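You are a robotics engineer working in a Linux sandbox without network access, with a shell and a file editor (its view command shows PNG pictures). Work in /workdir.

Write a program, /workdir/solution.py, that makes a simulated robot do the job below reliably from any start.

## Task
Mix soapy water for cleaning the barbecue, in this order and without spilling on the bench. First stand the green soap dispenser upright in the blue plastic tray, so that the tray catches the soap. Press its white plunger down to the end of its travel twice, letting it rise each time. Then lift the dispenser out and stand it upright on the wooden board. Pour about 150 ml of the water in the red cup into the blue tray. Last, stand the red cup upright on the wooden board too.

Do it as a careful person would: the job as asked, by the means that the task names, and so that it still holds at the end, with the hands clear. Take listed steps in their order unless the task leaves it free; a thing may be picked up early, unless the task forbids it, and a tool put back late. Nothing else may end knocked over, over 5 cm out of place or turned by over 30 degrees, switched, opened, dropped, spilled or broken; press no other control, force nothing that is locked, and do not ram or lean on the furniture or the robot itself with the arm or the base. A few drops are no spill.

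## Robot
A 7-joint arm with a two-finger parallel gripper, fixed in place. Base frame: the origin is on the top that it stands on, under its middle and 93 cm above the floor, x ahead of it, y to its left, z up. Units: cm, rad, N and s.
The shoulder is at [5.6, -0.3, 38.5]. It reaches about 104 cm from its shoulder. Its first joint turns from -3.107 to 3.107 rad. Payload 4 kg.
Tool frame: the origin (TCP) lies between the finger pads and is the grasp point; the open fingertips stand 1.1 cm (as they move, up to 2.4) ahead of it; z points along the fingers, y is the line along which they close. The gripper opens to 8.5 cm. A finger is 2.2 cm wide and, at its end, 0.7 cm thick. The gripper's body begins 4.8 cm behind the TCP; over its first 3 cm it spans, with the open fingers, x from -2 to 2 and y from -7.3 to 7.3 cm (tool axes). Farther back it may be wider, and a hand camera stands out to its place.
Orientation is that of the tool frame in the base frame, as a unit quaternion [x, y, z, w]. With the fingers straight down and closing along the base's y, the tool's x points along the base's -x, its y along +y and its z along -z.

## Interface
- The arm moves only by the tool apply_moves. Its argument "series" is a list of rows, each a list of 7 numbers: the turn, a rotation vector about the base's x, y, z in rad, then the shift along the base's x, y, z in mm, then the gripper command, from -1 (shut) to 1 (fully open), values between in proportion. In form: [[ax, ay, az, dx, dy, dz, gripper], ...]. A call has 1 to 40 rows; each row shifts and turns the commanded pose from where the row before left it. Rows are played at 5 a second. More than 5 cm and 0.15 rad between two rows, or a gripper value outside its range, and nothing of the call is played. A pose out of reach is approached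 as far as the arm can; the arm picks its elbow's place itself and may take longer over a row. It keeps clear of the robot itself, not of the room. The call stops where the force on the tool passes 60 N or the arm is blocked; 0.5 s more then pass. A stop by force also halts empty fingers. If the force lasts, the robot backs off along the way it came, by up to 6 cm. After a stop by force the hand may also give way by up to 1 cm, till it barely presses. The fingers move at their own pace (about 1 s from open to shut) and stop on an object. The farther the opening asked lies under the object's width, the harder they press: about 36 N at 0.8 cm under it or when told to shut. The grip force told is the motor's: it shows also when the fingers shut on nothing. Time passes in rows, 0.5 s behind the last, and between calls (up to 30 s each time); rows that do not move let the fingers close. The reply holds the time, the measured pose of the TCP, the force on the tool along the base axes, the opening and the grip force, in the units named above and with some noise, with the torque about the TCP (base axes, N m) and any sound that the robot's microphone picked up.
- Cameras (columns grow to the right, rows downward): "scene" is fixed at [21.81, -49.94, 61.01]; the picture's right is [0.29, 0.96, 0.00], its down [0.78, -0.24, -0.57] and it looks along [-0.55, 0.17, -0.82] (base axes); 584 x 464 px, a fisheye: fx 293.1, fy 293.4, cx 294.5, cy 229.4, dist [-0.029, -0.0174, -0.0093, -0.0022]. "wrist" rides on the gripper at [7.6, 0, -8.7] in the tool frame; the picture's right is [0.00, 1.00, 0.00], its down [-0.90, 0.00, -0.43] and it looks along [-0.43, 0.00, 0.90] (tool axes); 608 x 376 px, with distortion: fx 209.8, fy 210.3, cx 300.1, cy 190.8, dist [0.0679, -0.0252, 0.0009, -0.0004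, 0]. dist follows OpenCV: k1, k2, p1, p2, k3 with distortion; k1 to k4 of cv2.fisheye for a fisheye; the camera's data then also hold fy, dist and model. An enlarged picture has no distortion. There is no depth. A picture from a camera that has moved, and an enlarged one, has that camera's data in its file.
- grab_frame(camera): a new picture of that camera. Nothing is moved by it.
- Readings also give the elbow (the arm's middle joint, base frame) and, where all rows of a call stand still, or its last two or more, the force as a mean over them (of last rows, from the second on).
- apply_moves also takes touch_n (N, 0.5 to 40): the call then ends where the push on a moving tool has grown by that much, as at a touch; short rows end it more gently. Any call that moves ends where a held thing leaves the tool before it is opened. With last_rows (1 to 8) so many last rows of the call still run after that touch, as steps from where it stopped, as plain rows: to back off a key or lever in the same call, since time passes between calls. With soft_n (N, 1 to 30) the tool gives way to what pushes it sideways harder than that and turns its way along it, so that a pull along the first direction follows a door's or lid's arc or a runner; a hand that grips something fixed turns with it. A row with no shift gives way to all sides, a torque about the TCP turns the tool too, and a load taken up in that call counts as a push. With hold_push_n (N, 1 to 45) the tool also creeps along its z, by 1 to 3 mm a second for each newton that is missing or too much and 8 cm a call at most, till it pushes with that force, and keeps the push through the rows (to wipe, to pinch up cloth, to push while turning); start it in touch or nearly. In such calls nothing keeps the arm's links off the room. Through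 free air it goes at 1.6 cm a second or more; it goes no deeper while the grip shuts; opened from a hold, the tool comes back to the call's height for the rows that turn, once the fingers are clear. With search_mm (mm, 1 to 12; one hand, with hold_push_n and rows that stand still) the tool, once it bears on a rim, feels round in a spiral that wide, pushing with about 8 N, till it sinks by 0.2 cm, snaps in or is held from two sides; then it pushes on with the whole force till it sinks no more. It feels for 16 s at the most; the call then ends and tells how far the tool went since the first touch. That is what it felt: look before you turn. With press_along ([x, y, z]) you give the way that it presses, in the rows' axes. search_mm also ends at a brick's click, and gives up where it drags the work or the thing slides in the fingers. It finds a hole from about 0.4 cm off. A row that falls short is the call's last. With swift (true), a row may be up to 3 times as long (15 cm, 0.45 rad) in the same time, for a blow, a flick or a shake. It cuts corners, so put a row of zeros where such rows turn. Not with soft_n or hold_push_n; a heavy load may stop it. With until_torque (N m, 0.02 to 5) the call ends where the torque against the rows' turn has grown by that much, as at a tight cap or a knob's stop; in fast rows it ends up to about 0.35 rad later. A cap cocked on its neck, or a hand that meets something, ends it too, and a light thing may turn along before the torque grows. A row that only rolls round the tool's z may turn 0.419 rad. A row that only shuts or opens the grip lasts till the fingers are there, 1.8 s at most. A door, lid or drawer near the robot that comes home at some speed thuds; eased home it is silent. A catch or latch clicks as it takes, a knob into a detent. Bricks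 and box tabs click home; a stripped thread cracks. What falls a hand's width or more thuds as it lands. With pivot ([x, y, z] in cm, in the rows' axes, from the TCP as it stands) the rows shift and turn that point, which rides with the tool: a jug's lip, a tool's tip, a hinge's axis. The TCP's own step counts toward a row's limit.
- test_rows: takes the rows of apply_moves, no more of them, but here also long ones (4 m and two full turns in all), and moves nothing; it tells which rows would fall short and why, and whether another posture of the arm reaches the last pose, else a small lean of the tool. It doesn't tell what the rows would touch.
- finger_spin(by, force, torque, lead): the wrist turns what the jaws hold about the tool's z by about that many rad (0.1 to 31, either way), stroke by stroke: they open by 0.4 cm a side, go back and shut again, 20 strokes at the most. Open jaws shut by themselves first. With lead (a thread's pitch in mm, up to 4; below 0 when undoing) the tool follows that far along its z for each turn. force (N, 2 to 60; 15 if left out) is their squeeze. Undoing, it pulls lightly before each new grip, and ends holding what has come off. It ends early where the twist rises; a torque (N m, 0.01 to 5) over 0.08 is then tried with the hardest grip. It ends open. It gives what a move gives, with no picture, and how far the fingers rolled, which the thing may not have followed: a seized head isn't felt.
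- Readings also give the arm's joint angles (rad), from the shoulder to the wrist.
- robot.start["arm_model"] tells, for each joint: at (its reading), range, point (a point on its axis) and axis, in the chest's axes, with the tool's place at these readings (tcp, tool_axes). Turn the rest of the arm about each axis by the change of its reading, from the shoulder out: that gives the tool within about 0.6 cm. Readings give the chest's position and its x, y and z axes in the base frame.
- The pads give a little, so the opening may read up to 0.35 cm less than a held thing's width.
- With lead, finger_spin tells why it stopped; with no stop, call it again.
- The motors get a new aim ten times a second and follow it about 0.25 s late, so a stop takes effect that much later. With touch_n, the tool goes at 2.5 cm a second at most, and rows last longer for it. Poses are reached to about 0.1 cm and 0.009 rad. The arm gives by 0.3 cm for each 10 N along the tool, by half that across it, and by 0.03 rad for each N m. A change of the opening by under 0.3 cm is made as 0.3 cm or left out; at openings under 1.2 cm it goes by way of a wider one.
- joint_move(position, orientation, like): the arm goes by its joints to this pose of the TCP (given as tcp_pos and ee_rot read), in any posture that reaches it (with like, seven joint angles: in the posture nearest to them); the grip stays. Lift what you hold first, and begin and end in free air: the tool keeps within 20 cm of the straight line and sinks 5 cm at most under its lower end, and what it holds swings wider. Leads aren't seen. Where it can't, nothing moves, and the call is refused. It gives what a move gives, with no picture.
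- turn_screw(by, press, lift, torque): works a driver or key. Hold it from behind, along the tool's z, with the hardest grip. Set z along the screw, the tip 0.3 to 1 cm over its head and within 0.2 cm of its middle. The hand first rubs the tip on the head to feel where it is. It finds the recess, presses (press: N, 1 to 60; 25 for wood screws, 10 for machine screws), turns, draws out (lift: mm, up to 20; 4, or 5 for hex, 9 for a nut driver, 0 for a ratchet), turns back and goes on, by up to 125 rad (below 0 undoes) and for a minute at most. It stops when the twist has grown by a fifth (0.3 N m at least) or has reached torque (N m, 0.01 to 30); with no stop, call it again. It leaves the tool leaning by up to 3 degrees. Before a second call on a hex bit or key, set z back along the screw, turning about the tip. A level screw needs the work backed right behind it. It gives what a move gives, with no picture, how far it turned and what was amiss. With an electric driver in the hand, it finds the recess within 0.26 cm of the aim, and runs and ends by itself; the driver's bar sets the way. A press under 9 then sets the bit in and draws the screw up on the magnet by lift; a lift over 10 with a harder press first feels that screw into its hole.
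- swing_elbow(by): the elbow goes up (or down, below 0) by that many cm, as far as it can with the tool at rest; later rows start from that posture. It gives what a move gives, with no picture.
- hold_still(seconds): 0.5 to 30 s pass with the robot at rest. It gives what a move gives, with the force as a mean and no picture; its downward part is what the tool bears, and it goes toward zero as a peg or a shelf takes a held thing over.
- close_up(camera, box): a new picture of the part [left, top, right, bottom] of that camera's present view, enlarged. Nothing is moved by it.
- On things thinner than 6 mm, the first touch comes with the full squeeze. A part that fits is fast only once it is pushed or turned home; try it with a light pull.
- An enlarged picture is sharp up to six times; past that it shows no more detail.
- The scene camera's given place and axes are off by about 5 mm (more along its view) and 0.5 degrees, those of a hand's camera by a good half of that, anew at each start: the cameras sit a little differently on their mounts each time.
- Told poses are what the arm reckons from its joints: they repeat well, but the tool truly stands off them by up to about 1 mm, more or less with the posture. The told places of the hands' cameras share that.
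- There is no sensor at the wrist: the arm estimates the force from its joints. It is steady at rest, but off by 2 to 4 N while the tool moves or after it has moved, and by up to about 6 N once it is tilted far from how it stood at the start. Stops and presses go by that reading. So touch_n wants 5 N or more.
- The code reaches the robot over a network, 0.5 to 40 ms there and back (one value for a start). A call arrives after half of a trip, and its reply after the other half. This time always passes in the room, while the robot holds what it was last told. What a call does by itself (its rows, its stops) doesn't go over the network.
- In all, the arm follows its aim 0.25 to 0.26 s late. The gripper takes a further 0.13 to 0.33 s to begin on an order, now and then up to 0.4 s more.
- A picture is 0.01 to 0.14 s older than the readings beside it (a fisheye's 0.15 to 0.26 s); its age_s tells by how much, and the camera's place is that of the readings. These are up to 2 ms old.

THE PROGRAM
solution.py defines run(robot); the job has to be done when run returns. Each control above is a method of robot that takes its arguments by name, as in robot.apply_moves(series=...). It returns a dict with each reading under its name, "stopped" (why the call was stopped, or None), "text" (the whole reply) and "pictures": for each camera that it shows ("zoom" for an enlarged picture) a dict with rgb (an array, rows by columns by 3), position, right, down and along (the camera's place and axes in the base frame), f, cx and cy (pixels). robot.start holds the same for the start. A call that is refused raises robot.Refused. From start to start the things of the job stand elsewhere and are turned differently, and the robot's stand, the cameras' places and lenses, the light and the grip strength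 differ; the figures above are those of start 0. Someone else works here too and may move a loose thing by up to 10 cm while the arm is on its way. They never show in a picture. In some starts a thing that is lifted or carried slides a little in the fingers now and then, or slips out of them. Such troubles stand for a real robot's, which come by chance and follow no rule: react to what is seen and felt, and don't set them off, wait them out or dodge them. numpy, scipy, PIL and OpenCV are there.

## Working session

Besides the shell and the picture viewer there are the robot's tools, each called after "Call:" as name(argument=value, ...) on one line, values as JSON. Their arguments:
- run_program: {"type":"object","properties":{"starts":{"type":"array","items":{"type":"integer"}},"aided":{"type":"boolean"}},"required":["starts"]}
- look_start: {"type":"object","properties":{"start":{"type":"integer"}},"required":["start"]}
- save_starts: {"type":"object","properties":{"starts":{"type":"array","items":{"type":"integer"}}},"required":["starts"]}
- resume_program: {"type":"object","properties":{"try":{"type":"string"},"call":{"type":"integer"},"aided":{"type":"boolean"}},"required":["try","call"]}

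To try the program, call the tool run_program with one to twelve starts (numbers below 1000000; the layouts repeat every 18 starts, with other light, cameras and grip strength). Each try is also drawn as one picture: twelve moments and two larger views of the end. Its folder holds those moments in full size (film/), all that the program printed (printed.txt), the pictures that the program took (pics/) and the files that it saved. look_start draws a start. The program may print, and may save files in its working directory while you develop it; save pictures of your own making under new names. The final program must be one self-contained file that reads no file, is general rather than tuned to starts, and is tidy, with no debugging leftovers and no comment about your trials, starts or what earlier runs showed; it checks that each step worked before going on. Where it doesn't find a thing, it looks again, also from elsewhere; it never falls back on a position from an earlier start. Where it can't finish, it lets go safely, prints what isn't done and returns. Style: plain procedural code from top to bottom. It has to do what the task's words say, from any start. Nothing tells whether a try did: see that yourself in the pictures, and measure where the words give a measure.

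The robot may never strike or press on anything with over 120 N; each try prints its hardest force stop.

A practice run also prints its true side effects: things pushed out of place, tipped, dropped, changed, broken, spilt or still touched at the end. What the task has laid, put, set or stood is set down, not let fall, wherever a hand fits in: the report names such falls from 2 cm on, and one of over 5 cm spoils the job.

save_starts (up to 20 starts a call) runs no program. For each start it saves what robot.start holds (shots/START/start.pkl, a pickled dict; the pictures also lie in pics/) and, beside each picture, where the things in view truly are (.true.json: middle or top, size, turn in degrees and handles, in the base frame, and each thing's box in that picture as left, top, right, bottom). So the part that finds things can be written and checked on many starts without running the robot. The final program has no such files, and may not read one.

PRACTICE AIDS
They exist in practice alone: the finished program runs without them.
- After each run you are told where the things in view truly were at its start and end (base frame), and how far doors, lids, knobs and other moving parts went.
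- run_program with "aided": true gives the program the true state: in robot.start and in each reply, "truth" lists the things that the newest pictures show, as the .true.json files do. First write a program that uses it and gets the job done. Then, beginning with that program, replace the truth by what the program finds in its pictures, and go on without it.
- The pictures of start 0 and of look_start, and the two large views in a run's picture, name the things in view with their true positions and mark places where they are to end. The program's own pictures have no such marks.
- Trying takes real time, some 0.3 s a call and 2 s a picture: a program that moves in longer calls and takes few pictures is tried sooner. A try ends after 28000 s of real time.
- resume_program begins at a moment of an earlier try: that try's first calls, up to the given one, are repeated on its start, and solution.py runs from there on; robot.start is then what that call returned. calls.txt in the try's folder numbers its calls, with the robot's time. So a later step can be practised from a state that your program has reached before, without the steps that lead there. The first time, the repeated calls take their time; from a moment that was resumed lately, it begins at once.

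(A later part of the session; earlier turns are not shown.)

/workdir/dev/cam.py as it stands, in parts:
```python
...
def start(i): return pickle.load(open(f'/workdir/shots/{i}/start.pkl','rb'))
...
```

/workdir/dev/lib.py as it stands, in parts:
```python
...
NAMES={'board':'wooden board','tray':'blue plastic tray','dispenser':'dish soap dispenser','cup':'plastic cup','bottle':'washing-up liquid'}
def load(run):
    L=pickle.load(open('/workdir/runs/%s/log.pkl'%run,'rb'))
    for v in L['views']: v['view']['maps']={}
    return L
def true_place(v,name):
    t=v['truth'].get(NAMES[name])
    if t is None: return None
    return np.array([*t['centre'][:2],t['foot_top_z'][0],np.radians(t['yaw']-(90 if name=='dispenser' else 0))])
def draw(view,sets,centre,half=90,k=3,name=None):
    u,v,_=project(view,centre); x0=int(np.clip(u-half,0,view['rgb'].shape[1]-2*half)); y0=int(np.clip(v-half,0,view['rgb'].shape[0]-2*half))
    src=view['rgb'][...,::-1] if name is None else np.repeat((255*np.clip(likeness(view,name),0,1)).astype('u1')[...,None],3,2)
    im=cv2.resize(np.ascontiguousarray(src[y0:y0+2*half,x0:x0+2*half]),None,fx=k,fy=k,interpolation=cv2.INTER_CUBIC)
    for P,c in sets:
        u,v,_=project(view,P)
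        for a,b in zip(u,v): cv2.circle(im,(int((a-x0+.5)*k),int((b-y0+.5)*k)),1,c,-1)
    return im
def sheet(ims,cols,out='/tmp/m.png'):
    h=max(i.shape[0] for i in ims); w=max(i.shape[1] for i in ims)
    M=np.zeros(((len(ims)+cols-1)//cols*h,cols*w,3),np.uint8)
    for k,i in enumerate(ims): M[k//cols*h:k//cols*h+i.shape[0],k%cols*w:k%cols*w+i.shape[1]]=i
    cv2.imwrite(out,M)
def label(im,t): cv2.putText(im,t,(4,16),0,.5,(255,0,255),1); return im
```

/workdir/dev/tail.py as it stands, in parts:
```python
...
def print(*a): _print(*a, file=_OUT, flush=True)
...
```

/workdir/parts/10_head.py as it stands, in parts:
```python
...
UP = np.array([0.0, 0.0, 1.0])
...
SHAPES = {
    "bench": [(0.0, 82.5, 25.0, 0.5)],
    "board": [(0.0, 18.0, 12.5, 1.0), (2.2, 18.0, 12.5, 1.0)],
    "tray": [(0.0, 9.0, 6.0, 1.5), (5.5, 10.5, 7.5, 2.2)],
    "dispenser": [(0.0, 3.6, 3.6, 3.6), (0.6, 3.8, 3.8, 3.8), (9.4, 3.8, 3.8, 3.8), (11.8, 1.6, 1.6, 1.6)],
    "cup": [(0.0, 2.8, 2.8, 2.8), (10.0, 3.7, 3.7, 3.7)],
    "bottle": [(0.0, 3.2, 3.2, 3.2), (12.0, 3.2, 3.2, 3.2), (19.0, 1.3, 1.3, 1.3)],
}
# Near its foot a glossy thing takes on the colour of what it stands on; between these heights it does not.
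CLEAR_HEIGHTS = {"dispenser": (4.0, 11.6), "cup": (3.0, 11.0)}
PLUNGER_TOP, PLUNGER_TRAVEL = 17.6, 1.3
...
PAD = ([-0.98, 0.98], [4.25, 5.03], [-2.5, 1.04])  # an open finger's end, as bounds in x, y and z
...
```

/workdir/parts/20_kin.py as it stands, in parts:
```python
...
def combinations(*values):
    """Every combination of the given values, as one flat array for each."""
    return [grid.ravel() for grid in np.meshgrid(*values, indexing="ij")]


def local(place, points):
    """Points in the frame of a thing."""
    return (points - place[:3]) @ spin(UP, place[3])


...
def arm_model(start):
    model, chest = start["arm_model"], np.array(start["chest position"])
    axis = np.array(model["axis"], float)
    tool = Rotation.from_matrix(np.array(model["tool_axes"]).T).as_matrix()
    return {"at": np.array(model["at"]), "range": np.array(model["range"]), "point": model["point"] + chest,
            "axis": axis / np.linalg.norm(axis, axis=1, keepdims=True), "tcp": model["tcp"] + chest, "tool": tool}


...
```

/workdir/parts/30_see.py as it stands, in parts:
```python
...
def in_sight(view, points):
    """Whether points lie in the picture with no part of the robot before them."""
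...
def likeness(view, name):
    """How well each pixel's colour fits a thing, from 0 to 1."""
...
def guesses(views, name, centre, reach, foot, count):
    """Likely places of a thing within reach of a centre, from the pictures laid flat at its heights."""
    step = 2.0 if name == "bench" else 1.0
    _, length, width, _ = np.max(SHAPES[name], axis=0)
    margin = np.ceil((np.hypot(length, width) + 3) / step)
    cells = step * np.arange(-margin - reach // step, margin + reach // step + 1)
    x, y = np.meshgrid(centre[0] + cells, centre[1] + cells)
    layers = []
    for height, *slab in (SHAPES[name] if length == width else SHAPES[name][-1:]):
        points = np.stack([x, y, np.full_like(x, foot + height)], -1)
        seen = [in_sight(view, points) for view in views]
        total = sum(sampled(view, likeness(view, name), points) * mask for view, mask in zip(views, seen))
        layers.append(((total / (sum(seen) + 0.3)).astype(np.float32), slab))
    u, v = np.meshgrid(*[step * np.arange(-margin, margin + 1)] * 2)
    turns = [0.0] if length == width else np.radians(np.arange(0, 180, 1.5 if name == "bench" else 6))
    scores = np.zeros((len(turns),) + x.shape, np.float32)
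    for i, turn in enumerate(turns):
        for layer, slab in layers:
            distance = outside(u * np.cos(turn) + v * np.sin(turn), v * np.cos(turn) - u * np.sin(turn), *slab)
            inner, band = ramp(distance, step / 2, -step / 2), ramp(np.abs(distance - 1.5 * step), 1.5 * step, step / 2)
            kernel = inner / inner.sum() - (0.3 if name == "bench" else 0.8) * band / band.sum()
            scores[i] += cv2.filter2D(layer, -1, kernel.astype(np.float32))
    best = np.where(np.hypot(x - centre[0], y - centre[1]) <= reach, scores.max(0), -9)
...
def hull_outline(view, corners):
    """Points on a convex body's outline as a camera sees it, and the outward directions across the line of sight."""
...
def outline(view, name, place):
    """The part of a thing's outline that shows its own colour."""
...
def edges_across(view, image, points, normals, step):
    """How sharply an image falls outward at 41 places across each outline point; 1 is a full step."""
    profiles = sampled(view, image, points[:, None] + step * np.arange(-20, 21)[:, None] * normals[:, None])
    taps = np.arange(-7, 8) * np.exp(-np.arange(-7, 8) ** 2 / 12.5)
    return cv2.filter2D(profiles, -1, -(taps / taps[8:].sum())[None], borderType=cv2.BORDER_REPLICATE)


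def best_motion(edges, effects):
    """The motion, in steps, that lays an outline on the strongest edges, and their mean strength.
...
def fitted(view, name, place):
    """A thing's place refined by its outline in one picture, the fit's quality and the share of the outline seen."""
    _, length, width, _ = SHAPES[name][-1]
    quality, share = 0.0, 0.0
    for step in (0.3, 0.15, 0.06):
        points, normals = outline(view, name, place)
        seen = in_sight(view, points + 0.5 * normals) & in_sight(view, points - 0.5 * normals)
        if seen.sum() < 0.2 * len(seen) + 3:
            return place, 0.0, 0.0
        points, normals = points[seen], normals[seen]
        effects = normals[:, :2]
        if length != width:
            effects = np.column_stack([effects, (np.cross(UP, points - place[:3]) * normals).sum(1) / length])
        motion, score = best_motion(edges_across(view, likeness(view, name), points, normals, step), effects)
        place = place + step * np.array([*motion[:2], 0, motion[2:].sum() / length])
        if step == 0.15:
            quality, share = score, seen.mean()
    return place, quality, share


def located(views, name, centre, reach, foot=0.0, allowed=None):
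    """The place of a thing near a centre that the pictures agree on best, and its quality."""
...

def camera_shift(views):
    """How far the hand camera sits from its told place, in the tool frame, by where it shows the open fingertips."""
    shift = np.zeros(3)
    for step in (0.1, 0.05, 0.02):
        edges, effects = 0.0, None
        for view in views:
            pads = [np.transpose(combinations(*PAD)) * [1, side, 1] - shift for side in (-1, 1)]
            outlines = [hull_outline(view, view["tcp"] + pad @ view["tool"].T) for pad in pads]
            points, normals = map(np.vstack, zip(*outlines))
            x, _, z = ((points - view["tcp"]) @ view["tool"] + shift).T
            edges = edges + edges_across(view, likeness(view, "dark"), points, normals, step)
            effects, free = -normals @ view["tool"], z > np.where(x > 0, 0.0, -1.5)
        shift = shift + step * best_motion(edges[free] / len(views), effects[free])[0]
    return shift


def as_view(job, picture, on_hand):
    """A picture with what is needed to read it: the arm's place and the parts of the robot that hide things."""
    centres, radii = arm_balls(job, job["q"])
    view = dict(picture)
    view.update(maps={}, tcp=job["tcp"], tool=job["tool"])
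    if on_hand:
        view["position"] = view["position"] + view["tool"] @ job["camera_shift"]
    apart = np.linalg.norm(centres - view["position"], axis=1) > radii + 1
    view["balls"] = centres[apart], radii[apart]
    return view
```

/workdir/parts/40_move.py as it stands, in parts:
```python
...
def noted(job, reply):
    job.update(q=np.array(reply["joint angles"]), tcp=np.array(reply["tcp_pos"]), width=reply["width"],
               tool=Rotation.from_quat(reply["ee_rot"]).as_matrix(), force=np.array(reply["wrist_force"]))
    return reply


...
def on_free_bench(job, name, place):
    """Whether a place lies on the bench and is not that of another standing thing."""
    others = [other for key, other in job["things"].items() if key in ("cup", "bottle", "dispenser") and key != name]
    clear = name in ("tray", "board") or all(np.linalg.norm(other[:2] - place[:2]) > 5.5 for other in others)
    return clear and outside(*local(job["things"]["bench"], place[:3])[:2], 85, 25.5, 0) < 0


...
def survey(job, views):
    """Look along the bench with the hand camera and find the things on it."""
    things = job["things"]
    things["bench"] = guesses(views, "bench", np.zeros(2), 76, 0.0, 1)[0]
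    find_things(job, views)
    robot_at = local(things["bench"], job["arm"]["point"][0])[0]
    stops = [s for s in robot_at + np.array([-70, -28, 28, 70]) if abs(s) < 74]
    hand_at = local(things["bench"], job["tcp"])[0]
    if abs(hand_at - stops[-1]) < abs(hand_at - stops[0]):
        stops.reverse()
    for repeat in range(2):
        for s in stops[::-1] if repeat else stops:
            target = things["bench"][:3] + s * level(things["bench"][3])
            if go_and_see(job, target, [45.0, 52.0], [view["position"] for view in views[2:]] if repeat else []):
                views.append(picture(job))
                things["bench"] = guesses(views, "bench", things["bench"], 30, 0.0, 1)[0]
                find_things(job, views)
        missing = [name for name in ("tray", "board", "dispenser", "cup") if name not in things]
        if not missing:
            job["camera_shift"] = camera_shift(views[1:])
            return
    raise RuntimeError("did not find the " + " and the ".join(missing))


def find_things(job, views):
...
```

```bash
cd /workdir/dev && cat > bt1.py <<'E'
from lib import *
ims=[]
for run in sorted(glob.glob('/workdir/runs/01[67]*/log.pkl')):
    L=load(run.split('/')[-2])
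    for v in L['views']:
        p=true_place(v,'bottle')
        if p is None or v['truth'][NAMES['bottle']]['tilt']>3: continue
        V=v['view']
        if V['rgb'].shape[1]!=608 or V['rgb'].shape[0]!=376: continue
        if not in_sight(V,p[:3]+np.outer([2,11,20],UP)).all(): continue
        d=np.linalg.norm(V['position']-p[:3]-11*UP)
        ims.append((d,label(draw(V,[],p[:3]+11*UP,60,2),'%s %d d%.0f'%(run.split('/')[-2][3:],v['n'],d))))
ims.sort(key=lambda a:a[0]); print(len(ims))
sheet([i for _,i in ims[:20]],5)
E
python bt1.py
```

```text
20
```

View /tmp/m.png

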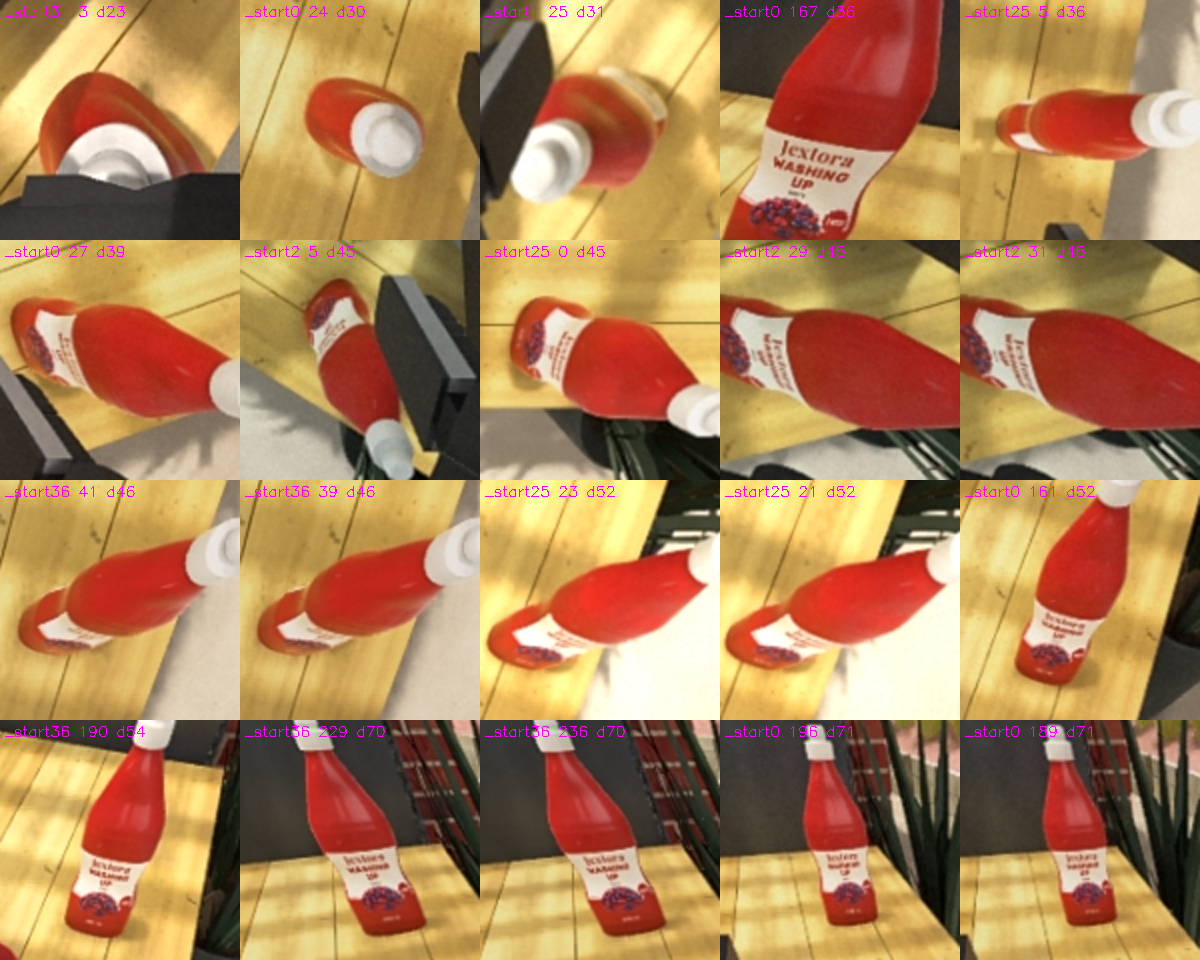

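```bash
cd /workdir/dev && python - <<'E'
import pickle,numpy as np
TH=pickle.load(open('TH.pkl','rb')); B=pickle.load(open('BENCH.pkl','rb'))
print(type(TH), list(TH.items())[:2]); print(type(B), list(B.items())[:2] if isinstance(B,dict) else B[:2])
E
cat fake.py
```

```text
<class 'dict'> [(0, {'dish soap dispenser': {'name': 'dish soap dispenser', 'centre': [5.4, 32.6, 6.6], 'size': [7.6, 7.6, 13.2], 'yaw': -31.0, 'tilt': 0, 'foot_top_z': [0.0, 13.2]}, 'blue plastic tray': {'name': 'blue plastic tray', 'centre': [25.7, -12.6, 2.8], 'size': [21.0, 15.0, 5.5], 'yaw': -171.0, 'tilt': 0, 'foot_top_z': [0.0, 5.5], 'box': [388, 98, 473, 201]}, 'dish soap pump': {'name': 'dish soap pump', 'centre': [4.8, 31.5, 16.5], 'handles': [[5.4, 32.6, 17.6]], 'moves': 'slides', 'axis': [0.0, 0.0, -1.0], 'now': -0.0, 'shut_open': [0.0, 1.3]}, 'wooden board': {'name': 'wooden board', 'centre': [18.2, -54.5, 1.1], 'size': [36.0, 25.0, 2.2], 'yaw': -151.0, 'tilt': 0, 'foot_top_z': [0.0, 2.2], 'box': [145, -4, 327, 202]}, 'plastic cup': {'name': 'plastic cup', 'centre': [16.7, 28.0, 5.0], 'size': [7.4, 7.2, 10.0], 'yaw': 10.0, 'tilt': 0, 'foot_top_z': [0.0, 10.0], 'box': [588, 96, 637, 136]}}), (1, {'dish soap dispenser': {'name': 'dish soap dispenser', 'centre': [21.1, 31.6, 6.6], 'size': [7.6, 7.6, 13.2], 'yaw': 127.0, 'tilt': 0, 'foot_top_z': [0.0, 13.2], 'box': [336, -27, 371, -14]}, 'blue plastic tray': {'name': 'blue plastic tray', 'centre': [25.2, 53.4, 2.8], 'size': [21.0, 15.0, 5.5], 'yaw': -124.0, 'tilt': 0, 'foot_top_z': [0.0, 5.5], 'box': [409, -27, 569, 63]}, 'dish soap pump': {'name': 'dish soap pump', 'centre': [22.1, 32.4, 16.5], 'handles': [[21.1, 31.6, 17.6]], 'moves': 'slides', 'axis': [0.0, 0.0, -1.0], 'now': -0.0, 'shut_open': [0.0, 1.3]}, 'wooden board': {'name': 'wooden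 board', 'centre': [64.8, 69.2, 1.1], 'size': [36.0, 25.0, 2.2], 'yaw': 18.0, 'tilt': 0, 'foot_top_z': [0.0, 2.2], 'box': [424, 99, 549, 250]}, 'plastic cup': {'name': 'plastic cup', 'centre': [5.1, 36.8, 5.0], 'size': [7.4, 7.2, 10.0], 'yaw': 118.0, 'tilt': 0, 'foot_top_z': [0.0, 10.0]}, 'washing-up liquid': {'name': 'washing-up liquid', 'centre': [-18.3, 17.0, 11.3], 'size': [7.8, 5.0, 22.5], 'yaw': 135.0, 'tilt': 0, 'foot_top_z': [0.0, 22.5], 'box': [79, -27, 207, 48]}})]
<class 'dict'> [(0, array([13.        , 10.75      ,  1.57079633])), (1, array([24.74873734, 43.13351365, -2.35619449]))]
"""Kinematic stand-in: tests the planner alone."""
import lib, cam
from lib import *
TH=pickle.load(open('TH.pkl','rb')); B=pickle.load(open('BENCH.pkl','rb'))
class Fake:
    class Refused(Exception): pass
    def __init__(s,st): s.start=st; s.arm=arm_model(st); s.q=np.array(st['joint angles']); s.w=8.5; s.moved=0; s.rows=0
    def rep(s,stopped=None):
        _,_,p,R=chain(s.arm,s.q)
        return {'joint angles':s.q,'tcp_pos':p,'ee_rot':Rotation.from_matrix(R).as_quat(),'width':s.w,'wrist_force':[0,0,0],'stopped':stopped}
    def joint_move(s,position,orientation,like): s.moved+=np.abs(like-s.q).max(); s.q=np.array(like); return s.rep()
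    def hold_still(s,seconds): return s.rep()
    def apply_moves(s,series,**k):
        _,_,p,R=chain(s.arm,s.q)
        for r in series:
            p=p+np.array(r[3:6])/10; R=Rotation.from_rotvec(r[:3]).as_matrix()@R; s.q,ok=follow(s.arm,s.q,p,R,3)
        s.w=8.5 if series[-1][6]>.9 else 7.25
        return s.rep()
def trial(i,seed,verbose=False):
    st=cam.start(i); t=TH[i%18]; b=B[i%18]; rng=np.random.default_rng(seed)
    P=lambda n,d=0: np.array([*t[n]['centre'][:2],0,np.radians(t[n]['yaw']+d)])
    th={'bench':np.array([b[0],b[1],0,b[2]]),'board':P('wooden board'),'tray':P('blue plastic tray'),'dispenser':P('dish soap dispenser',-90),'cup':P('plastic cup')}
    if 'washing-up liquid' in t: th['bottle']=P('washing-up liquid')
    what=''
    if seed:
        what=['dispenser','cup'][seed%2]
        for _ in range(100):
            p=th[what].copy(); p[:3]+=rng.uniform(6,10)*level(rng.uniform(0,6.3))
            g=[outside(*local(o,p[:3])[:2],*SHAPES[n][-1 if n in('tray','board') else 0][1:]) for n,o in th.items() if n not in(what,'bench')]
            if min(g)>5.5 and outside(p[0],p[1]-4.5,11.5,17.5,1)>5.5 and outside(*local(th['bench'],p[:3])[:2],82,25,0)<-4.5 and np.hypot(p[0]-5.6,p[1])<99.5: th[what]=p; break
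    r=Fake(st); job={'robot':r,'arm':r.arm,'things':th,'held':None,'grip':1,'dice':np.random.default_rng(0)}; noted(job,r.rep())
    notes=[]
    def inspect(job,name):
        return go_and_see(job,job['things'][name][:3]+0.7*SHAPES[name][-1][0]*UP,[34.,42.])
    def lower(job,tcp,tool): glide(job,tcp,tool); return True
    lib.inspect=inspect; lib.settled_look=lambda job,name:0.0; lib.look_into_cup=lambda job:None; lib.lower=lower; lib.stroke=lambda *a:True; lib.moved_meanwhile=lambda *a:False
    if hasattr(lib,'fake_hooks'): lib.fake_hooks()
    def tr(job,ways):
        k=travel(job,ways); c=k['cost'] if k is not None else 99
        notes.append((sys._getframe(1).f_code.co_name,c,worst[0])); worst[0]=0; return k
    worst=[0]
    car=[0,0,-99,0]
    def rp(job,path):
        worst[0]=max(worst[0],crowding(job,path)[3:].sum(-1).max())
        if job['held']:
            T=chain(job['arm'],path)[2]; car[0]+=np.abs(np.diff(path,axis=0)).max(1).sum(); car[1]=max(car[1],T[:,2].max()-7.5)
            car[2]=max(car[2],outside(*local(job['things']['bench'],T)[:,:2].T,82.5,25,.5).max()); car[3]+=np.linalg.norm(np.diff(T,axis=0),axis=1).sum()
        return run_path(job,path)
    lib.travel=tr; lib.run_path=rp; t0=time.time(); res='ok'
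    try:
        stand(job,'dispenser','tray'); pump(job); stand(job,'dispenser','board'); pour(job); stand(job,'cup','board')
    except RuntimeError as e: res='FAIL '+str(e)
    return '%3d L%2d s%d %s %s | %s | path max %.1f moved %.0f carry rad %.1f high %.0f edge %.0f cm %.0f t%.0f'%(i,i%18,seed,what[:4],res,' '.join('%s %.1f'%(n[:4],c) for n,c,w in notes if n not in('go_and_see','glimpse') or c>50),max(w for _,_,w in notes),r.moved,*car,time.time()-t0)
def go(a): return trial(*a)
if __name__=='__main__':
    import multiprocessing as mp
    jobs=eval(sys.argv[1])
    with mp.Pool(2) as p:
        for o in p.imap(go,jobs): print(o,flush=True)
```

```bash
cd /workdir/dev && ls ../runs; cat > bt2.py <<'E'
from lib import *
import lib
from scipy.optimize import minimize
D=[]
for run in sorted(glob.glob('/workdir/runs/*/log.pkl')):
    try: L=load(run.split('/')[-2])
    except Exception as e: continue
    for v in L['views']:
        p=true_place(v,'bottle')
        if p is None or v['truth'][NAMES['bottle']]['tilt']>3: continue
        V=v['view']
        if 'balls' not in V or V['rgb'].shape[:2]!=(376,608): continue
        if not in_sight(V,p[:3]+np.outer([9,14,20],UP)).all(): continue
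        d=np.linalg.norm(V['position']-p[:3]-11*UP)
        if d<75: D.append((V,p))
print(len(D))
CLEAR_HEIGHTS['bottle']=(9.2,18.7)
def setshape(x): SHAPES['bottle']=[(h,max(l,w),w,w*x[-1]) for h,l,w in zip((8.5,11,13.5,19),x[0:8:2],x[1:8:2])]
def f(x):
    setshape(x); t=0
    for V,p in D:
        P,N=outline(V,'bottle',p)
        if len(P)<5: continue
        ok=in_sight(V,P)
        if ok.sum()<5: continue
        t+=edges_across(V,likeness(V,'bottle'),P[ok],N[ok],0.12)[:,20].mean()
    return -t/len(D)
x=np.array([3.6,2.3,3.9,2.5,3.2,2.2,1.4,1.4,1.0])
for it in range(3):
    for i in range(8):
        c=[(f(x+np.eye(9)[i]*d),d) for d in (-.4,-.2,-.1,0,.1,.2,.4)]; x[i]+=min(c)[1]
    print(x,f(x))
E
OMP_NUM_THREADS=1 python bt2.py
```

```text
002_start1
003_start10
004_start17
005_start17
005_start35
006_start107
006_start125
006_start143
006_start161
006_start179
006_start197
006_start215
006_start233
006_start251
006_start53
006_start71
006_start89
007_start143
008_start71
014_start125
014_start19
014_start36
015_start19
015_start36
016_start19
016_start25
016_start30
016_start36
017_start0
017_start1
017_start2
017_start3
017_start4
017_start5
27
[3.6 2.3 4.1 2.5 3.6 2.4 1.  1.4 1. ] -0.512304
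[3.4 2.3 4.  2.1 3.6 2.3 0.6 1.4 1. ] -0.52262515
[3.3 2.4 4.  2.  3.7 2.2 0.2 1.4 1. ] -0.527257
```

```bash
cd /workdir && grep -E "look|find|close_in|STOP|take|lower|off plan" runs/017_start5/printed.txt | cut -c1-150 | awk 'NR<200' | sed 's/ q \[.*//' ; cd dev; python - <<'E'
from lib import *
for s in range(6):
    L=load('017_start%d'%s); print(s,L['views'][-1]['shift'])
E
```

```text
[  0   0.0s] find benc@(44.0,54.0) tray(0.50,-0.89,0) disp(1.14,-1.04,106) cup(-0.21,-0.64) 0.8s
[  4   6.4s] find benc@(50.0,60.0) tray(0.15,-0.62,0) boar(0.25,-0.04,-2) disp(1.14,-1.04,106) cup(-0.28,-0.62) 1.1s
[  7  11.7s] find benc@(50.0,62.0) tray(-0.01,-0.32,0) boar(-0.59,0.45,-0) disp(1.09,-1.11,0) cup(-0.26,-0.61) 1.3s
[ 11  18.5s] look disp(0.12,0.87,0) q0.89 s1.00 m2.2 
[ 13  19.8s] look disp(0.12,0.87,0) q0.89 s1.00 m0.0 
[ 21  32.9s] look disp(1.18,-0.21,-3) q0.87 s1.00 m6.0 
[ 23  34.1s] look disp(1.18,-0.21,-3) q0.87 s1.00 m0.0 
[ 23  34.1s] close_in ['dispenser'] -> False tcp [36.23 33.17 13.95] w 8.53
[ 25  36.2s] take ['dispenser'] -> False tcp [36.23 33.17 13.95] w 8.53
[ 28  39.3s] look disp(0.62,0.03,-3) q0.65 s1.00 m0.6 
[ 30  40.5s] look disp(0.71,0.03,-3) q0.64 s1.00 m0.1 
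[ 33  44.0s] look disp(1.48,-0.18,1) q0.86 s1.00 m0.8 
[ 35  45.2s] look disp(1.48,-0.18,1) q0.86 s1.00 m0.0 
[ 37  48.1s] look disp(1.25,-0.10,1) q0.83 s1.00 m0.3 
[ 39  53.5s] close_in ['dispenser'] -> True tcp [43.26 26.37  7.82] w 7.45
[ 40  55.5s] take ['dispenser'] -> True tcp [43.22 26.34 13.68] w 7.45
[ 56  77.1s] look tray(-0.01,-0.32,0) q0.00 s0.00 UNSEEN 
[ 63  87.2s] look tray(-0.65,1.05,1) q0.80 s0.68 m1.5 
[ 65  88.5s] look tray(-0.65,1.05,1) q0.81 s0.68 m0.0 
[ 88 124.1s] lower [] -> True tcp [26.75 45.51  8.59] w 7.4
[ 91 128.1s] look disp(1.29,0.56,-3) q0.83 s1.00 m0.5 
[ 93 129.5s] look disp(1.29,0.56,-3) q0.84 s1.00 m0.0 
[ 96 133.8s] look tray(0.72,0.45,-1) q0.68 s1.00 m1.5 
[ 98 135.1s] look tray(0.80,0.50,-1) q0.68 s1.00 m0.1 
[101 138.4s] look disp(0.84,0.23,-3) q0.67 s1.00 m0.6 
[103 139.6s] look disp(0.84,0.23,-3) q0.67 s1.00 m0.0 
[126 178.5s] look disp(0.63,0.42,-3) q0.91 s1.00 m0.4 
[138 198.8s] look disp(-1.36,1.08,0) q0.94 s1.00 m2.1 
[140 200.2s] look disp(-1.36,1.08,0) q0.94 s1.00 m0.0 
[140 200.2s] close_in ['dispenser'] -> False tcp [34.02 37.39 13.05] w 8.53
[142 202.5s] take ['dispenser'] -> False tcp [33.97 37.51 13.05] w 8.53
[146 208.3s] look disp(-0.57,0.57,0) q0.74 s1.00 m0.9 
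[148 209.5s] look disp(-0.57,0.57,0) q0.74 s1.00 m0.0 
[152 214.9s] look disp(-1.25,0.66,0) q0.91 s1.00 m0.7 
[154 216.3s] look disp(-1.25,0.66,0) q0.91 s1.00 m0.0 
[156 219.2s] look disp(-1.08,0.57,0) q0.85 s1.00 m0.2 
[158 225.1s] close_in ['dispenser'] -> True tcp [25.51 46.06  8.04] w 7.4
[159 227.4s] take ['dispenser'] -> True tcp [25.49 46.07 16.37] w 7.4
[167 240.5s] look boar(-0.67,0.54,-0) q0.58 s0.46 m0.1 
[174 252.1s] lower [] -> True tcp [47.82 74.51 10.82] w 7.4
[177 256.4s] look disp(-0.07,1.39,-3) q0.87 s1.00 m0.3 
[180 260.2s] look boar(0.08,0.88,-0) q0.48 s0.97 m0.8 
[182 261.5s] look boar(0.08,0.88,-0) q0.49 s0.97 m0.0 
[186 266.8s] look cup(-1.01,0.14) q0.89 s1.00 m1.1 
[188 268.1s] look cup(-0.92,0.19) q0.89 s1.00 m0.1 
[191 272.6s] look cup(-1.18,0.70) q0.91 s1.00 m0.6 
[193 273.9s] look cup(-1.18,0.70) q0.92 s1.00 m0.0 
[195 276.7s] look cup(-1.05,0.59) q0.91 s1.00 m0.2 
[196 280.7s] close_in ['cup'] -> False tcp [ 4.11 46.36  7.36] w 8.47
[198 284.3s] take ['cup'] -> False tcp [12.83 39.   12.  ] w 8.47
[201 288.3s] look cup(-0.87,0.19) q0.89 s1.00 m0.2 
[205 293.7s] look cup(-1.12,0.70) q0.91 s1.00 m0.6 
[207 295.0s] look cup(-1.12,0.70) q0.92 s1.00 m0.0 
[209 297.9s] look cup(-0.99,0.59) q0.90 s1.00 m0.2 
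[210 301.8s] close_in ['cup'] -> False tcp [ 4.   46.39  7.36] w 8.47
[212 305.3s] take ['cup'] -> False tcp [12.4  39.24 11.95] w 8.47
[215 309.3s] look cup(-0.94,0.19) q0.89 s1.00 m0.2 
[219 314.7s] look cup(-1.16,0.61) q0.91 s1.00 m0.5 
[221 317.6s] look cup(-1.03,0.55) q0.90 s1.00 m0.1 
[222 321.6s] close_in ['cup'] -> False tcp [ 3.68 46.74  7.26] w 8.47
[224 325.2s] take ['cup'] -> False tcp [12.22 39.44 11.95] w 8.47
[227 329.3s] look cup(-0.94,0.14) q0.90 s1.00 m0.2 
[231 334.7s] look cup(-1.15,0.56) q0.91 s1.00 m0.5 
[233 337.6s] look cup(-1.07,0.56) q0.90 s1.00 m0.1 
[235 343.4s] close_in ['cup'] -> True tcp [ 3.32 47.08  7.3 ] w 7.0
[238 345.4s] take ['cup'] -> True tcp [ 3.28 47.02 13.2 ] w 7.0
[242 350.9s] look tray(-0.57,1.31,1) q0.75 s0.69 m1.6 
[244 352.2s] look tray(-0.55,1.27,1) q0.75 s0.69 m0.0 
[266 386.6s] look boar(-0.05,1.31,-1) q0.52 s0.44 m0.4 
[268 389.5s] scene look MOVED tray(1.81,-0.90,1)
[270 395.5s] lower [] -> True tcp [54.69 59.26  9.28] w 6.92
[273 399.5s] look cup(0.35,1.11) q0.95 s1.00 m0.4 
[275 401.6s] look boar(0.12,1.03,-1) q0.41 s0.96 m0.3 
0 [ 0.3  -0.04 -0.09]
1 [ 0.06  0.18 -0.17]
2 [ 0.27  0.37 -0.09]
3 [-0.13  0.07  0.  ]
4 [-0.02  0.15 -0.04]
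5 [0.54 0.34 0.43]
```

```bash
cd /workdir/dev && cat > cs1.py <<'E'
from lib import *
ims=[]
for run in ('017_start5','017_start2'):
  L=load(run); sh=L['views'][-1]['shift']
  vs=[v['view'] for v in L['views'] if not v['shift'].any()][1:]
  for V in vs[:3]:
    sets=[]
    for shift,c in ((sh,(0,0,255)),(np.zeros(3),(0,255,0))):
        pads=[np.transpose(combinations(*PAD))*[1,side,1]-shift for side in (-1,1)]
        sets.append((np.vstack([hull_outline(V,V['tcp']+pad@V['tool'].T)[0] for pad in pads])[::2],c))
    a=[draw(V,sets,V['tcp']+V['tool']@[0,s*4.6,-.5],50,2) for s in(-1,1)]
    ims.append(np.hstack(a))
  print(len(vs),[v['width'] for v in L['views'][:6]])
sheet(ims,3)
E
python cs1.py
```

```text
3 [8.53, 8.53, 8.53, 8.53, 8.53, 8.53]
3 [8.53, 8.53, 8.53, 8.53, 8.53, 8.53]
```

View /tmp/m.png

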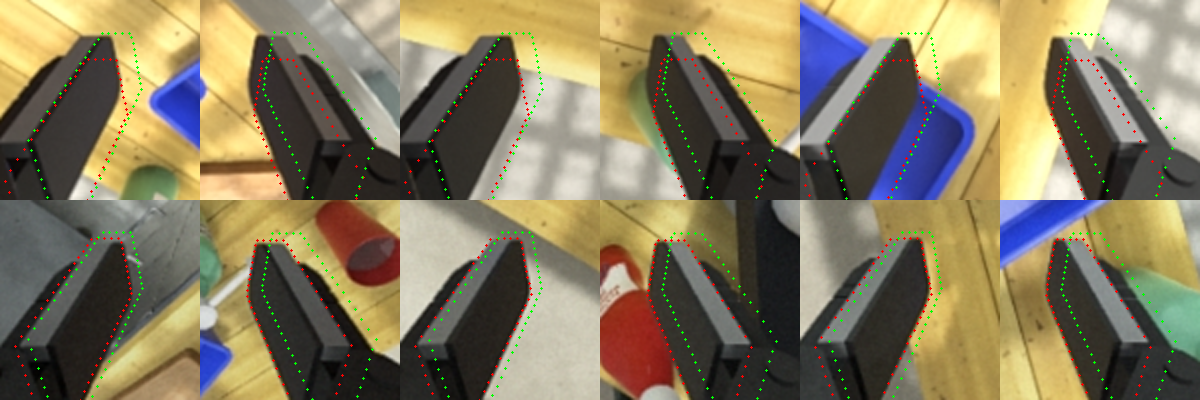

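```bash
cd /workdir/dev && sed -i 's/for step in (0.1, 0.05, 0.02):/for step in (0.2, 0.1, 0.05, 0.02):/' ../parts/30_see.py && cat > cs2.py <<'E'
from lib import *
import cam
# all saved starts: one wrist picture each
out=[];ims=[]
for i in range(0,117):
    st=cam.start(i); job={'arm':arm_model(st),'held':None,'camera_shift':np.zeros(3)}; noted(job,st)
    V=as_view(job,st['pictures']['wrist'],True); sh=camera_shift([V]); out.append(sh)
    pads=[np.transpose(combinations(*PAD))*[1,side,1]-sh for side in (-1,1)]
    sets=[(np.vstack([hull_outline(V,V['tcp']+pad@V['tool'].T)[0] for pad in pads])[::2],(0,0,255))]
    ims.append((np.linalg.norm(sh),label(np.hstack([draw(V,sets,V['tcp']+V['tool']@[0,s*4.6,-.5],50,1.5) for s in(-1,1)]),'%d %s'%(i,sh))))
out=np.array(out); print(out.mean(0),out.std(0),np.abs(out).max(0))
ims.sort(key=lambda a:-a[0]); sheet([i for _,i in ims[:20]],4)
for run in ['017_start%d'%s for s in range(6)]:
  L=load(run); vs=[v['view'] for v in L['views'] if not v['shift'].any()][1:]
  print(run,L['views'][-1]['shift'],camera_shift(vs))
E
OMP_NUM_THREADS=1 python cs2.py
```

```text
[ 0.01 -0.   -0.  ] [0.2  0.18 0.32] [0.53 0.5  0.93]
017_start0 [ 0.3  -0.04 -0.09] [ 0.32 -0.04 -0.07]
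017_start1 [ 0.06  0.18 -0.17] [ 0.07  0.16 -0.17]
017_start2 [ 0.27  0.37 -0.09] [ 0.26  0.37 -0.1 ]
017_start3 [-0.13  0.07  0.  ] [-0.13  0.07  0.  ]
017_start4 [-0.02  0.15 -0.04] [ 0.09  0.14 -0.1 ]
017_start5 [0.54 0.34 0.43] [1.16 0.04 0.23]
```

View /tmp/m.png

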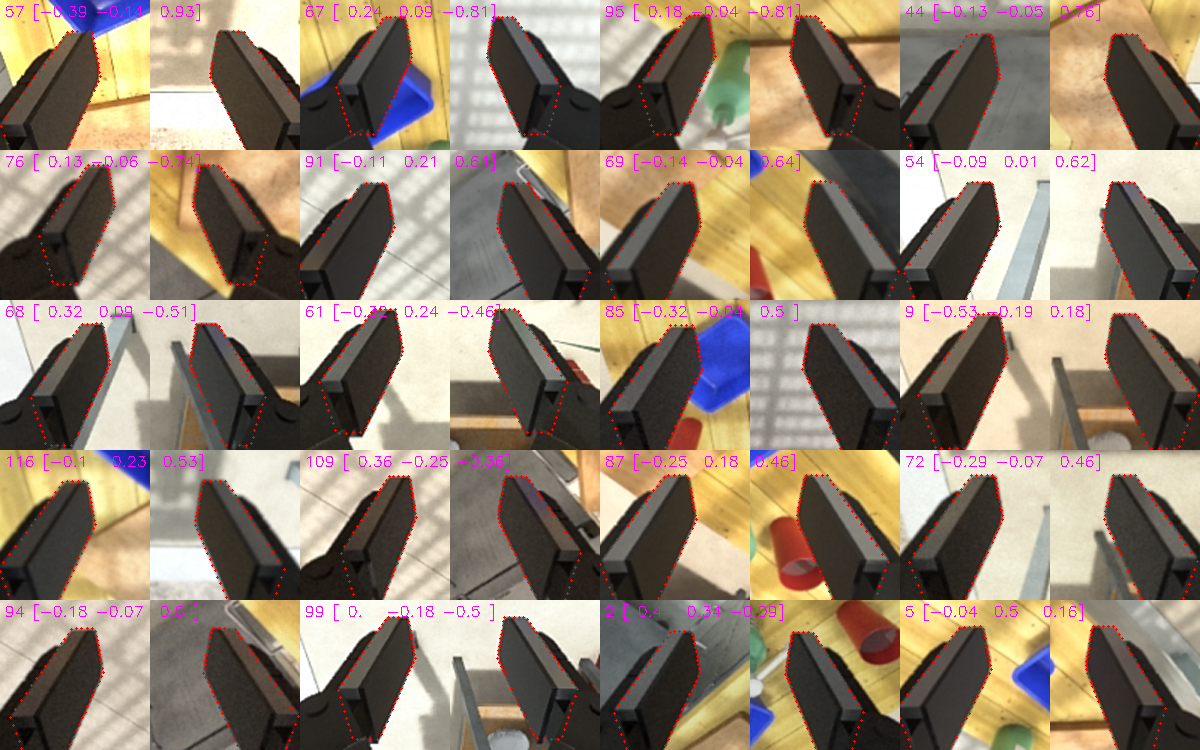

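```bash
cd /workdir/dev && cat > cs3.py <<'E'
from lib import *
import lib
def cs(views,sat,prior,steps):
    shift = np.zeros(3)
    for step,reach in steps:
        edges=0.0
        for view in views:
            pads = [np.transpose(combinations(*PAD)) * [1, side, 1] - shift for side in (-1, 1)]
            outlines = [hull_outline(view, view["tcp"] + pad @ view["tool"].T) for pad in pads]
            points, normals = map(np.vstack, zip(*outlines))
            x, _, z = ((points - view["tcp"]) @ view["tool"] + shift).T
            e=edges_across(view, likeness(view, "dark"), points, normals, step)
            edges = edges + (np.tanh(e/sat)*sat)
            effects, free = -normals @ view["tool"], z > np.where(x > 0, 0.0, -1.5)
        edges=edges[free]/len(views); effects=effects[free]
        motions = np.array(combinations(*[np.linspace(-reach, reach, 15)] * 3))
        at = np.clip(20 + effects @ motions, 0, 39.99)
        whole, rows = at.astype(int), np.arange(len(edges))[:, None]
        score = (edges[rows, whole] * (1 - at % 1) + edges[rows, whole + 1] * (at % 1)).mean(0)/min(sat,1)
        best = np.argmax(score - prior * ((shift[:,None]+step*motions) ** 2).sum(0))
        shift = shift + step * motions[:,best]
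    return shift
R=[]
for run in sorted(glob.glob('/workdir/runs/01[4-9]*/log.pkl')):
    L=load(run.split('/')[-2]); vs=[]
    for v in L['views']:
        V=v['view']
        if V['rgb'].shape[:2]==(376,608) and v['width']>8.4 and (not vs or np.linalg.norm(vs[-1]['tcp']-V['tcp'])>8):
            V['position']=V['position']-V['tool']@v['shift']; vs.append(V)
    if len(vs)>6: R.append((run,vs))
for sat,prior,steps in [(99,0,((.1,5),(.05,5),(.02,5))),(99,0.02,((.1,10),(.05,5),(.02,5))),(.3,0.02,((.1,10),(.05,5),(.02,5))),(.15,0.02,((.1,10),(.05,5),(.02,5))),(.3,0.1,((.1,10),(.03,5))),(.3,0.05,((.07,12),(.03,5)))]:
    E1=[];E3=[]
    for run,vs in R:
        one=np.array([cs([V],sat,prior,steps) for V in vs]); m=np.median(one,0)
        three=np.array([cs(vs[i:i+4],sat,prior,steps) for i in range(len(vs)-3)])
        E1+=list(np.abs(one-m).max(1)); E3+=list(np.abs(three-m).max(1))
    print(sat,prior,steps,len(E1),'one',np.percentile(E1,[50,90,97,100]),'four',np.percentile(E3,[50,90,97,100]),flush=True)
E
OMP_NUM_THREADS=1 python cs3.py
```

```text
Traceback (most recent call last):
  File "/workdir/dev/cs3.py", line 29, in <module>
    V['position']=V['position']-V['tool']@v['shift']; vs.append(V)
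                                ~~~~~~~~~^~~~~~~~~~~
ValueError: matmul: Input operand 1 does not have enough dimensions (has 0, gufunc core with signature (n?,k),(k,m?)->(n?,m?) requires 1)
```

```bash
cd /workdir/dev && sed -i 's/01\[4-9\]\*/01[6-9]*/' cs3.py && OMP_NUM_THREADS=1 python cs3.py
```

```text
99 0 ((0.1, 5), (0.05, 5), (0.02, 5)) 151 one [0.06 0.11 0.22 0.58] four [0.05 0.28 0.55 0.78]
99 0.02 ((0.1, 10), (0.05, 5), (0.02, 5)) 151 one [0.06 0.11 0.17 0.54] four [0.06 0.26 0.48 0.73]
0.3 0.02 ((0.1, 10), (0.05, 5), (0.02, 5)) 151 one [0.06 0.13 0.3  0.6 ] four [0.09 0.36 0.49 0.62]
0.15 0.02 ((0.1, 10), (0.05, 5), (0.02, 5)) 151 one [0.12 0.31 0.44 1.09] four [0.19 0.45 0.58 0.86]
0.3 0.1 ((0.1, 10), (0.03, 5)) 151 one [0.08 0.14 0.22 0.53] four [0.11 0.27 0.43 0.57]
0.3 0.05 ((0.07, 12), (0.03, 5)) 151 one [0.07 0.13 0.26 0.56] four [0.12 0.28 0.42 0.52]
```

```bash
cd /workdir && python - <<'E'
import re
p='parts/30_see.py'; s=open(p).read()
old=s[s.index("def camera_shift"):s.index("def as_view")]
new='''def camera_shift(view):
    """How far the hand camera sits from its told place, in the tool frame, by where it shows the open fingertips."""
    shift = np.zeros(3)
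    for step in (0.12, 0.08, 0.05, 0.02):
        pads = [np.transpose(combinations(*PAD)) * [1, side, 1] - shift for side in (-1, 1)]
        outlines = [hull_outline(view, view["tcp"] + pad @ view["tool"].T) for pad in pads]
        points, normals = map(np.vstack, zip(*outlines))
        x, _, z = ((points - view["tcp"]) @ view["tool"] + shift).T
        free = z > np.where(x > 0, 0.0, -1.5)
        edges = edges_across(view, likeness(view, "dark"), points[free], normals[free], step)
        shift = shift + step * best_motion(edges, -normals[free] @ view["tool"])[0]
    return shift


'''
s=s.replace(old,new)
s=s.replace("(SHAPES[name] if length == width else SHAPES[name][-1:])","(SHAPES[name] if name in CLEAR_HEIGHTS else SHAPES[name][-1:])")
s=s.replace("_, length, width, _ = SHAPES[name][-1]\n    quality, share","_, length, width, _ = np.max(SHAPES[name], axis=0)\n    quality, share")
s=s.replace('''turns = [0.0] if length == width else np.radians(np.arange(0, 180, 1.5 if name == "bench" else 6))''','''turns = np.radians(np.arange(0, 180, TURN_STEPS.get(name, 180)))''')
open(p,'w').write(s)
p='parts/40_move.py'; s=open(p).read()
s=s.replace('job["camera_shift"] = camera_shift(views[1:])','job["camera_shift"] = np.median([camera_shift(view) for view in views[1:]], axis=0)')
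open(p,'w').write(s)
p='parts/10_head.py'; s=open(p).read()
s=s.replace('"bottle": [(0.0, 3.2, 3.2, 3.2), (12.0, 3.2, 3.2, 3.2), (19.0, 1.3, 1.3, 1.3)],','"bottle": [(8.5, 3.4, 2.3, 2.3), (11.0, 3.95, 2.3, 2.3), (13.5, 3.5, 2.2, 2.2), (19.0, 1.3, 1.3, 1.3)],')
s=s.replace('"cup": (3.0, 11.0)}','"cup": (3.0, 11.0), "bottle": (9.2, 18.7)}\nTURN_STEPS = {"bench": 1.5, "board": 6, "tray": 6, "bottle": 30}  # degrees between the turns that are tried')
open(p,'w').write(s)
E
cd dev; cat > bt3.py <<'E'
from lib import *
B=pickle.load(open('BENCH.pkl','rb'))
for run in sorted(glob.glob('/workdir/runs/%s/log.pkl'%sys.argv[1])):
    r=run.split('/')[-2]; L=load(r); i=int(r.split('start')[1])
    vs=[v for v in L['views'] if not np.any(v['shift'])]
    tb=[true_place(v,'bottle') for v in L['views']]; tb=[t for t in tb if t is not None]
    o=r+' true %s'%(tb[0] if tb else None)
    for k in range(2,len(vs)+1):
        b=B[i%18]; job={'things':{'bench':np.array([b[0],b[1],0,b[2]])}}; views=[v['view'] for v in vs[:k]]
        find_things(job,views)
        p,q=located(views,'bottle',job['things']['bench'],84,0.0,lambda p:on_free_bench(job,'bottle',p))
        o+=' | %s q%.2f'%(None if p is None else (p[:2]-(tb[0][:2] if tb else 0)).round(1),q)
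    print(o,flush=True)
E
OMP_NUM_THREADS=1 python bt3.py '01[67]*'
```

```text
016_start19 true [-18.3   17.     0.     2.36] | [6.3 5.2] q0.33 | [6.3 5.2] q0.33 | [-0.3 -0.3] q0.86 | [0.5 0.1] q0.62
016_start25 true [28.5 65.   0.   0. ] | [0.6 0.6] q0.68 | [0.6 0.1] q0.71 | [0.6 0.1] q0.71 | [0.6 0.1] q0.71
016_start30 true [126.9  -15.     0.    -1.57] | [8.4 4.7] q0.49 | [8.4 4.7] q0.49 | [8.4 4.7] q0.49 | [8.4 4.7] q0.49 | [8.4 4.7] q0.49
016_start36 true [25.  49.2  0.   0. ] | [ 2.5 -6.8] q0.60 | [ 2.5 -6.8] q0.60 | [-0.5  2.9] q0.78 | [-0.3  0.8] q0.80
017_start0 true [25.  49.2  0.   0. ] | [ -7.3 -33.1] q0.48 | [ -8. -31.] q0.55 | [-2.1 -2. ] q0.43 | [-1.5 -1.6] q0.39
017_start1 true [-18.3   17.     0.     2.36] | [-0.4 -0.5] q0.85 | [-0.4 -0.5] q0.85 | [0.  0.1] q0.76 | [0.2 0.2] q0.76
017_start2 true [24.6  10.7   0.    0.79] | [0.4 1.4] q0.55 | [0.6 0.3] q0.67 | [0.6 0.3] q0.67
017_start3 true [ 5.   32.3   0.    1.57] | [-4.9 -2.2] q0.29 | [-4.9 -2.2] q0.29 | [-4.9 -2.2] q0.29 | None q0.00
017_start4 true [-16.5   11.8    0.     2.36] | [-6.1  0.3] q0.24 | [-6.1  0.3] q0.24 | [-6.1  0.3] q0.24
017_start5 true [-16.1   12.2    0.     2.36] | [1.  5.5] q0.50 | [1.5 8.8] q0.42 | [1.5 8.8] q0.42
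```

```bash
cd /workdir/dev && cat > bt4.py <<'E'
from lib import *
import json
TH=pickle.load(open('TH.pkl','rb')); B=pickle.load(open('BENCH.pkl','rb'))
bot={}
for run in sorted(glob.glob('/workdir/runs/01[4-9]*/log.pkl')):
    r=run.split('/')[-2]; L=load(r); i=int(r.split('start')[1])
    tb=[true_place(v,'bottle') for v in L['views']]; tb=[t for t in tb if t is not None]
    if tb: bot[i%18]=tb[0]
for i in range(18):
    b=np.array([B[i][0],B[i][1],0,B[i][2]]); t=TH[i]
    if 'washing-up liquid' in t: bot[i]=np.array([*t['washing-up liquid']['centre'][:2],0,0])
    print(i,'robot',local(b,np.zeros(3))[:2].round(),'bottle',local(b,bot[i][:3])[:2].round() if i in bot else None,' '.join('%s %s'%(n[:4],local(b,np.array(t[NAMES[n]]['centre']))[:2].round()) for n in ('dispenser','cup','tray','board')))
E
python bt4.py
```

```text
0 robot [-11.  13.] bottle [ 38. -12.] disp [22.  8.] cup [17. -4.] tray [-23. -13.] boar [-65.  -5.]
1 robot [48. 13.] bottle [ 49. -12.] disp [11.  6.] cup [18. -9.] tray [-8. -7.] boar [-47.  10.]
2 robot [58. 13.] bottle [ 49. -12.] disp [14. 17.] cup [30.  3.] tray [-4.  6.] boar [-39.   8.]
3 robot [58. 13.] bottle [ 53. -20.] disp [26.  1.] cup [ 43. -19.] tray [0. 4.] boar [-44.   4.]
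4 robot [53.  8.] bottle [ 57. -12.] disp [23. 12.] cup [11. -6.] tray [ -4. -10.] boar [-39.  -3.]
5 robot [62.  8.] bottle [ 65. -12.] disp [ 8. 19.] cup [ 26. -21.] tray [11. -7.] boar [-25.  -2.]
6 robot [18. 13.] bottle None disp [-6.  7.] cup [ 20. -21.] tray [-24.   4.] boar [-66.   2.]
7 robot [-11.  13.] bottle [ 54. -15.] disp [38. 11.] cup [33. -8.] tray [  2. -15.] boar [-47.  -4.]
8 robot [48. 13.] bottle [ 63. -12.] disp [22. -8.] cup [ 25. -19.] tray [  3. -12.] boar [-36. -10.]
9 robot [-20.  13.] bottle [ 47. -12.] disp [13. 12.] cup [29. -2.] tray [ -1. -15.] boar [-58.  -8.]
10 robot [49. 12.] bottle None disp [ 1. 12.] cup [ 16. -17.] tray [ -0. -12.] boar [-34.   1.]
11 robot [47. 13.] bottle [ 52. -19.] disp [17. 10.] cup [ 25. -18.] tray [ -3. -11.] boar [-46.   2.]
12 robot [-66.   3.] bottle [ 60. -12.] disp [32. 18.] cup [38. -7.] tray [ 2. 14.] boar [-32.   0.]
13 robot [-67.  -2.] bottle None disp [29. 14.] cup [33. -9.] tray [10.  2.] boar [-36.  -3.]
14 robot [-22.  13.] bottle [ 43. -12.] disp [12. -7.] cup [23. -5.] tray [ -9. -16.] boar [-59.  10.]
15 robot [-47.   8.] bottle None disp [25. -2.] cup [37.  2.] tray [ 9. 14.] boar [-17. -12.]
16 robot [49. 13.] bottle [ 41. -12.] disp [ 4. -7.] cup [16. 10.] tray [-16.   7.] boar [-54.   8.]
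17 robot [-68.   3.] bottle None disp [23.  5.] cup [ 28. -10.] tray [-12.  14.] boar [-40.  -7.]
```

```bash
cd /workdir/dev && cat > zm.py <<'E'
from lib import *
ims=[]
for run in sorted(glob.glob('/workdir/runs/%s/log.pkl'%sys.argv[1])):
    r=run.split('/')[-2]; L=load(r)
    for v in L['views']:
        V=v['view']
        if 'dist' not in V:
            ims.append(label(cv2.resize(V['rgb'][...,::-1].copy(),None,fx=.6,fy=.6,interpolation=cv2.INTER_AREA),'%s %d %s dip %.0f'%(r[4:],v['n'],V['rgb'].shape[:2],np.degrees(v['held']['dip']))))
sheet(ims[:16],4)
E
python zm.py '017*'
```

```text
(no output)
```

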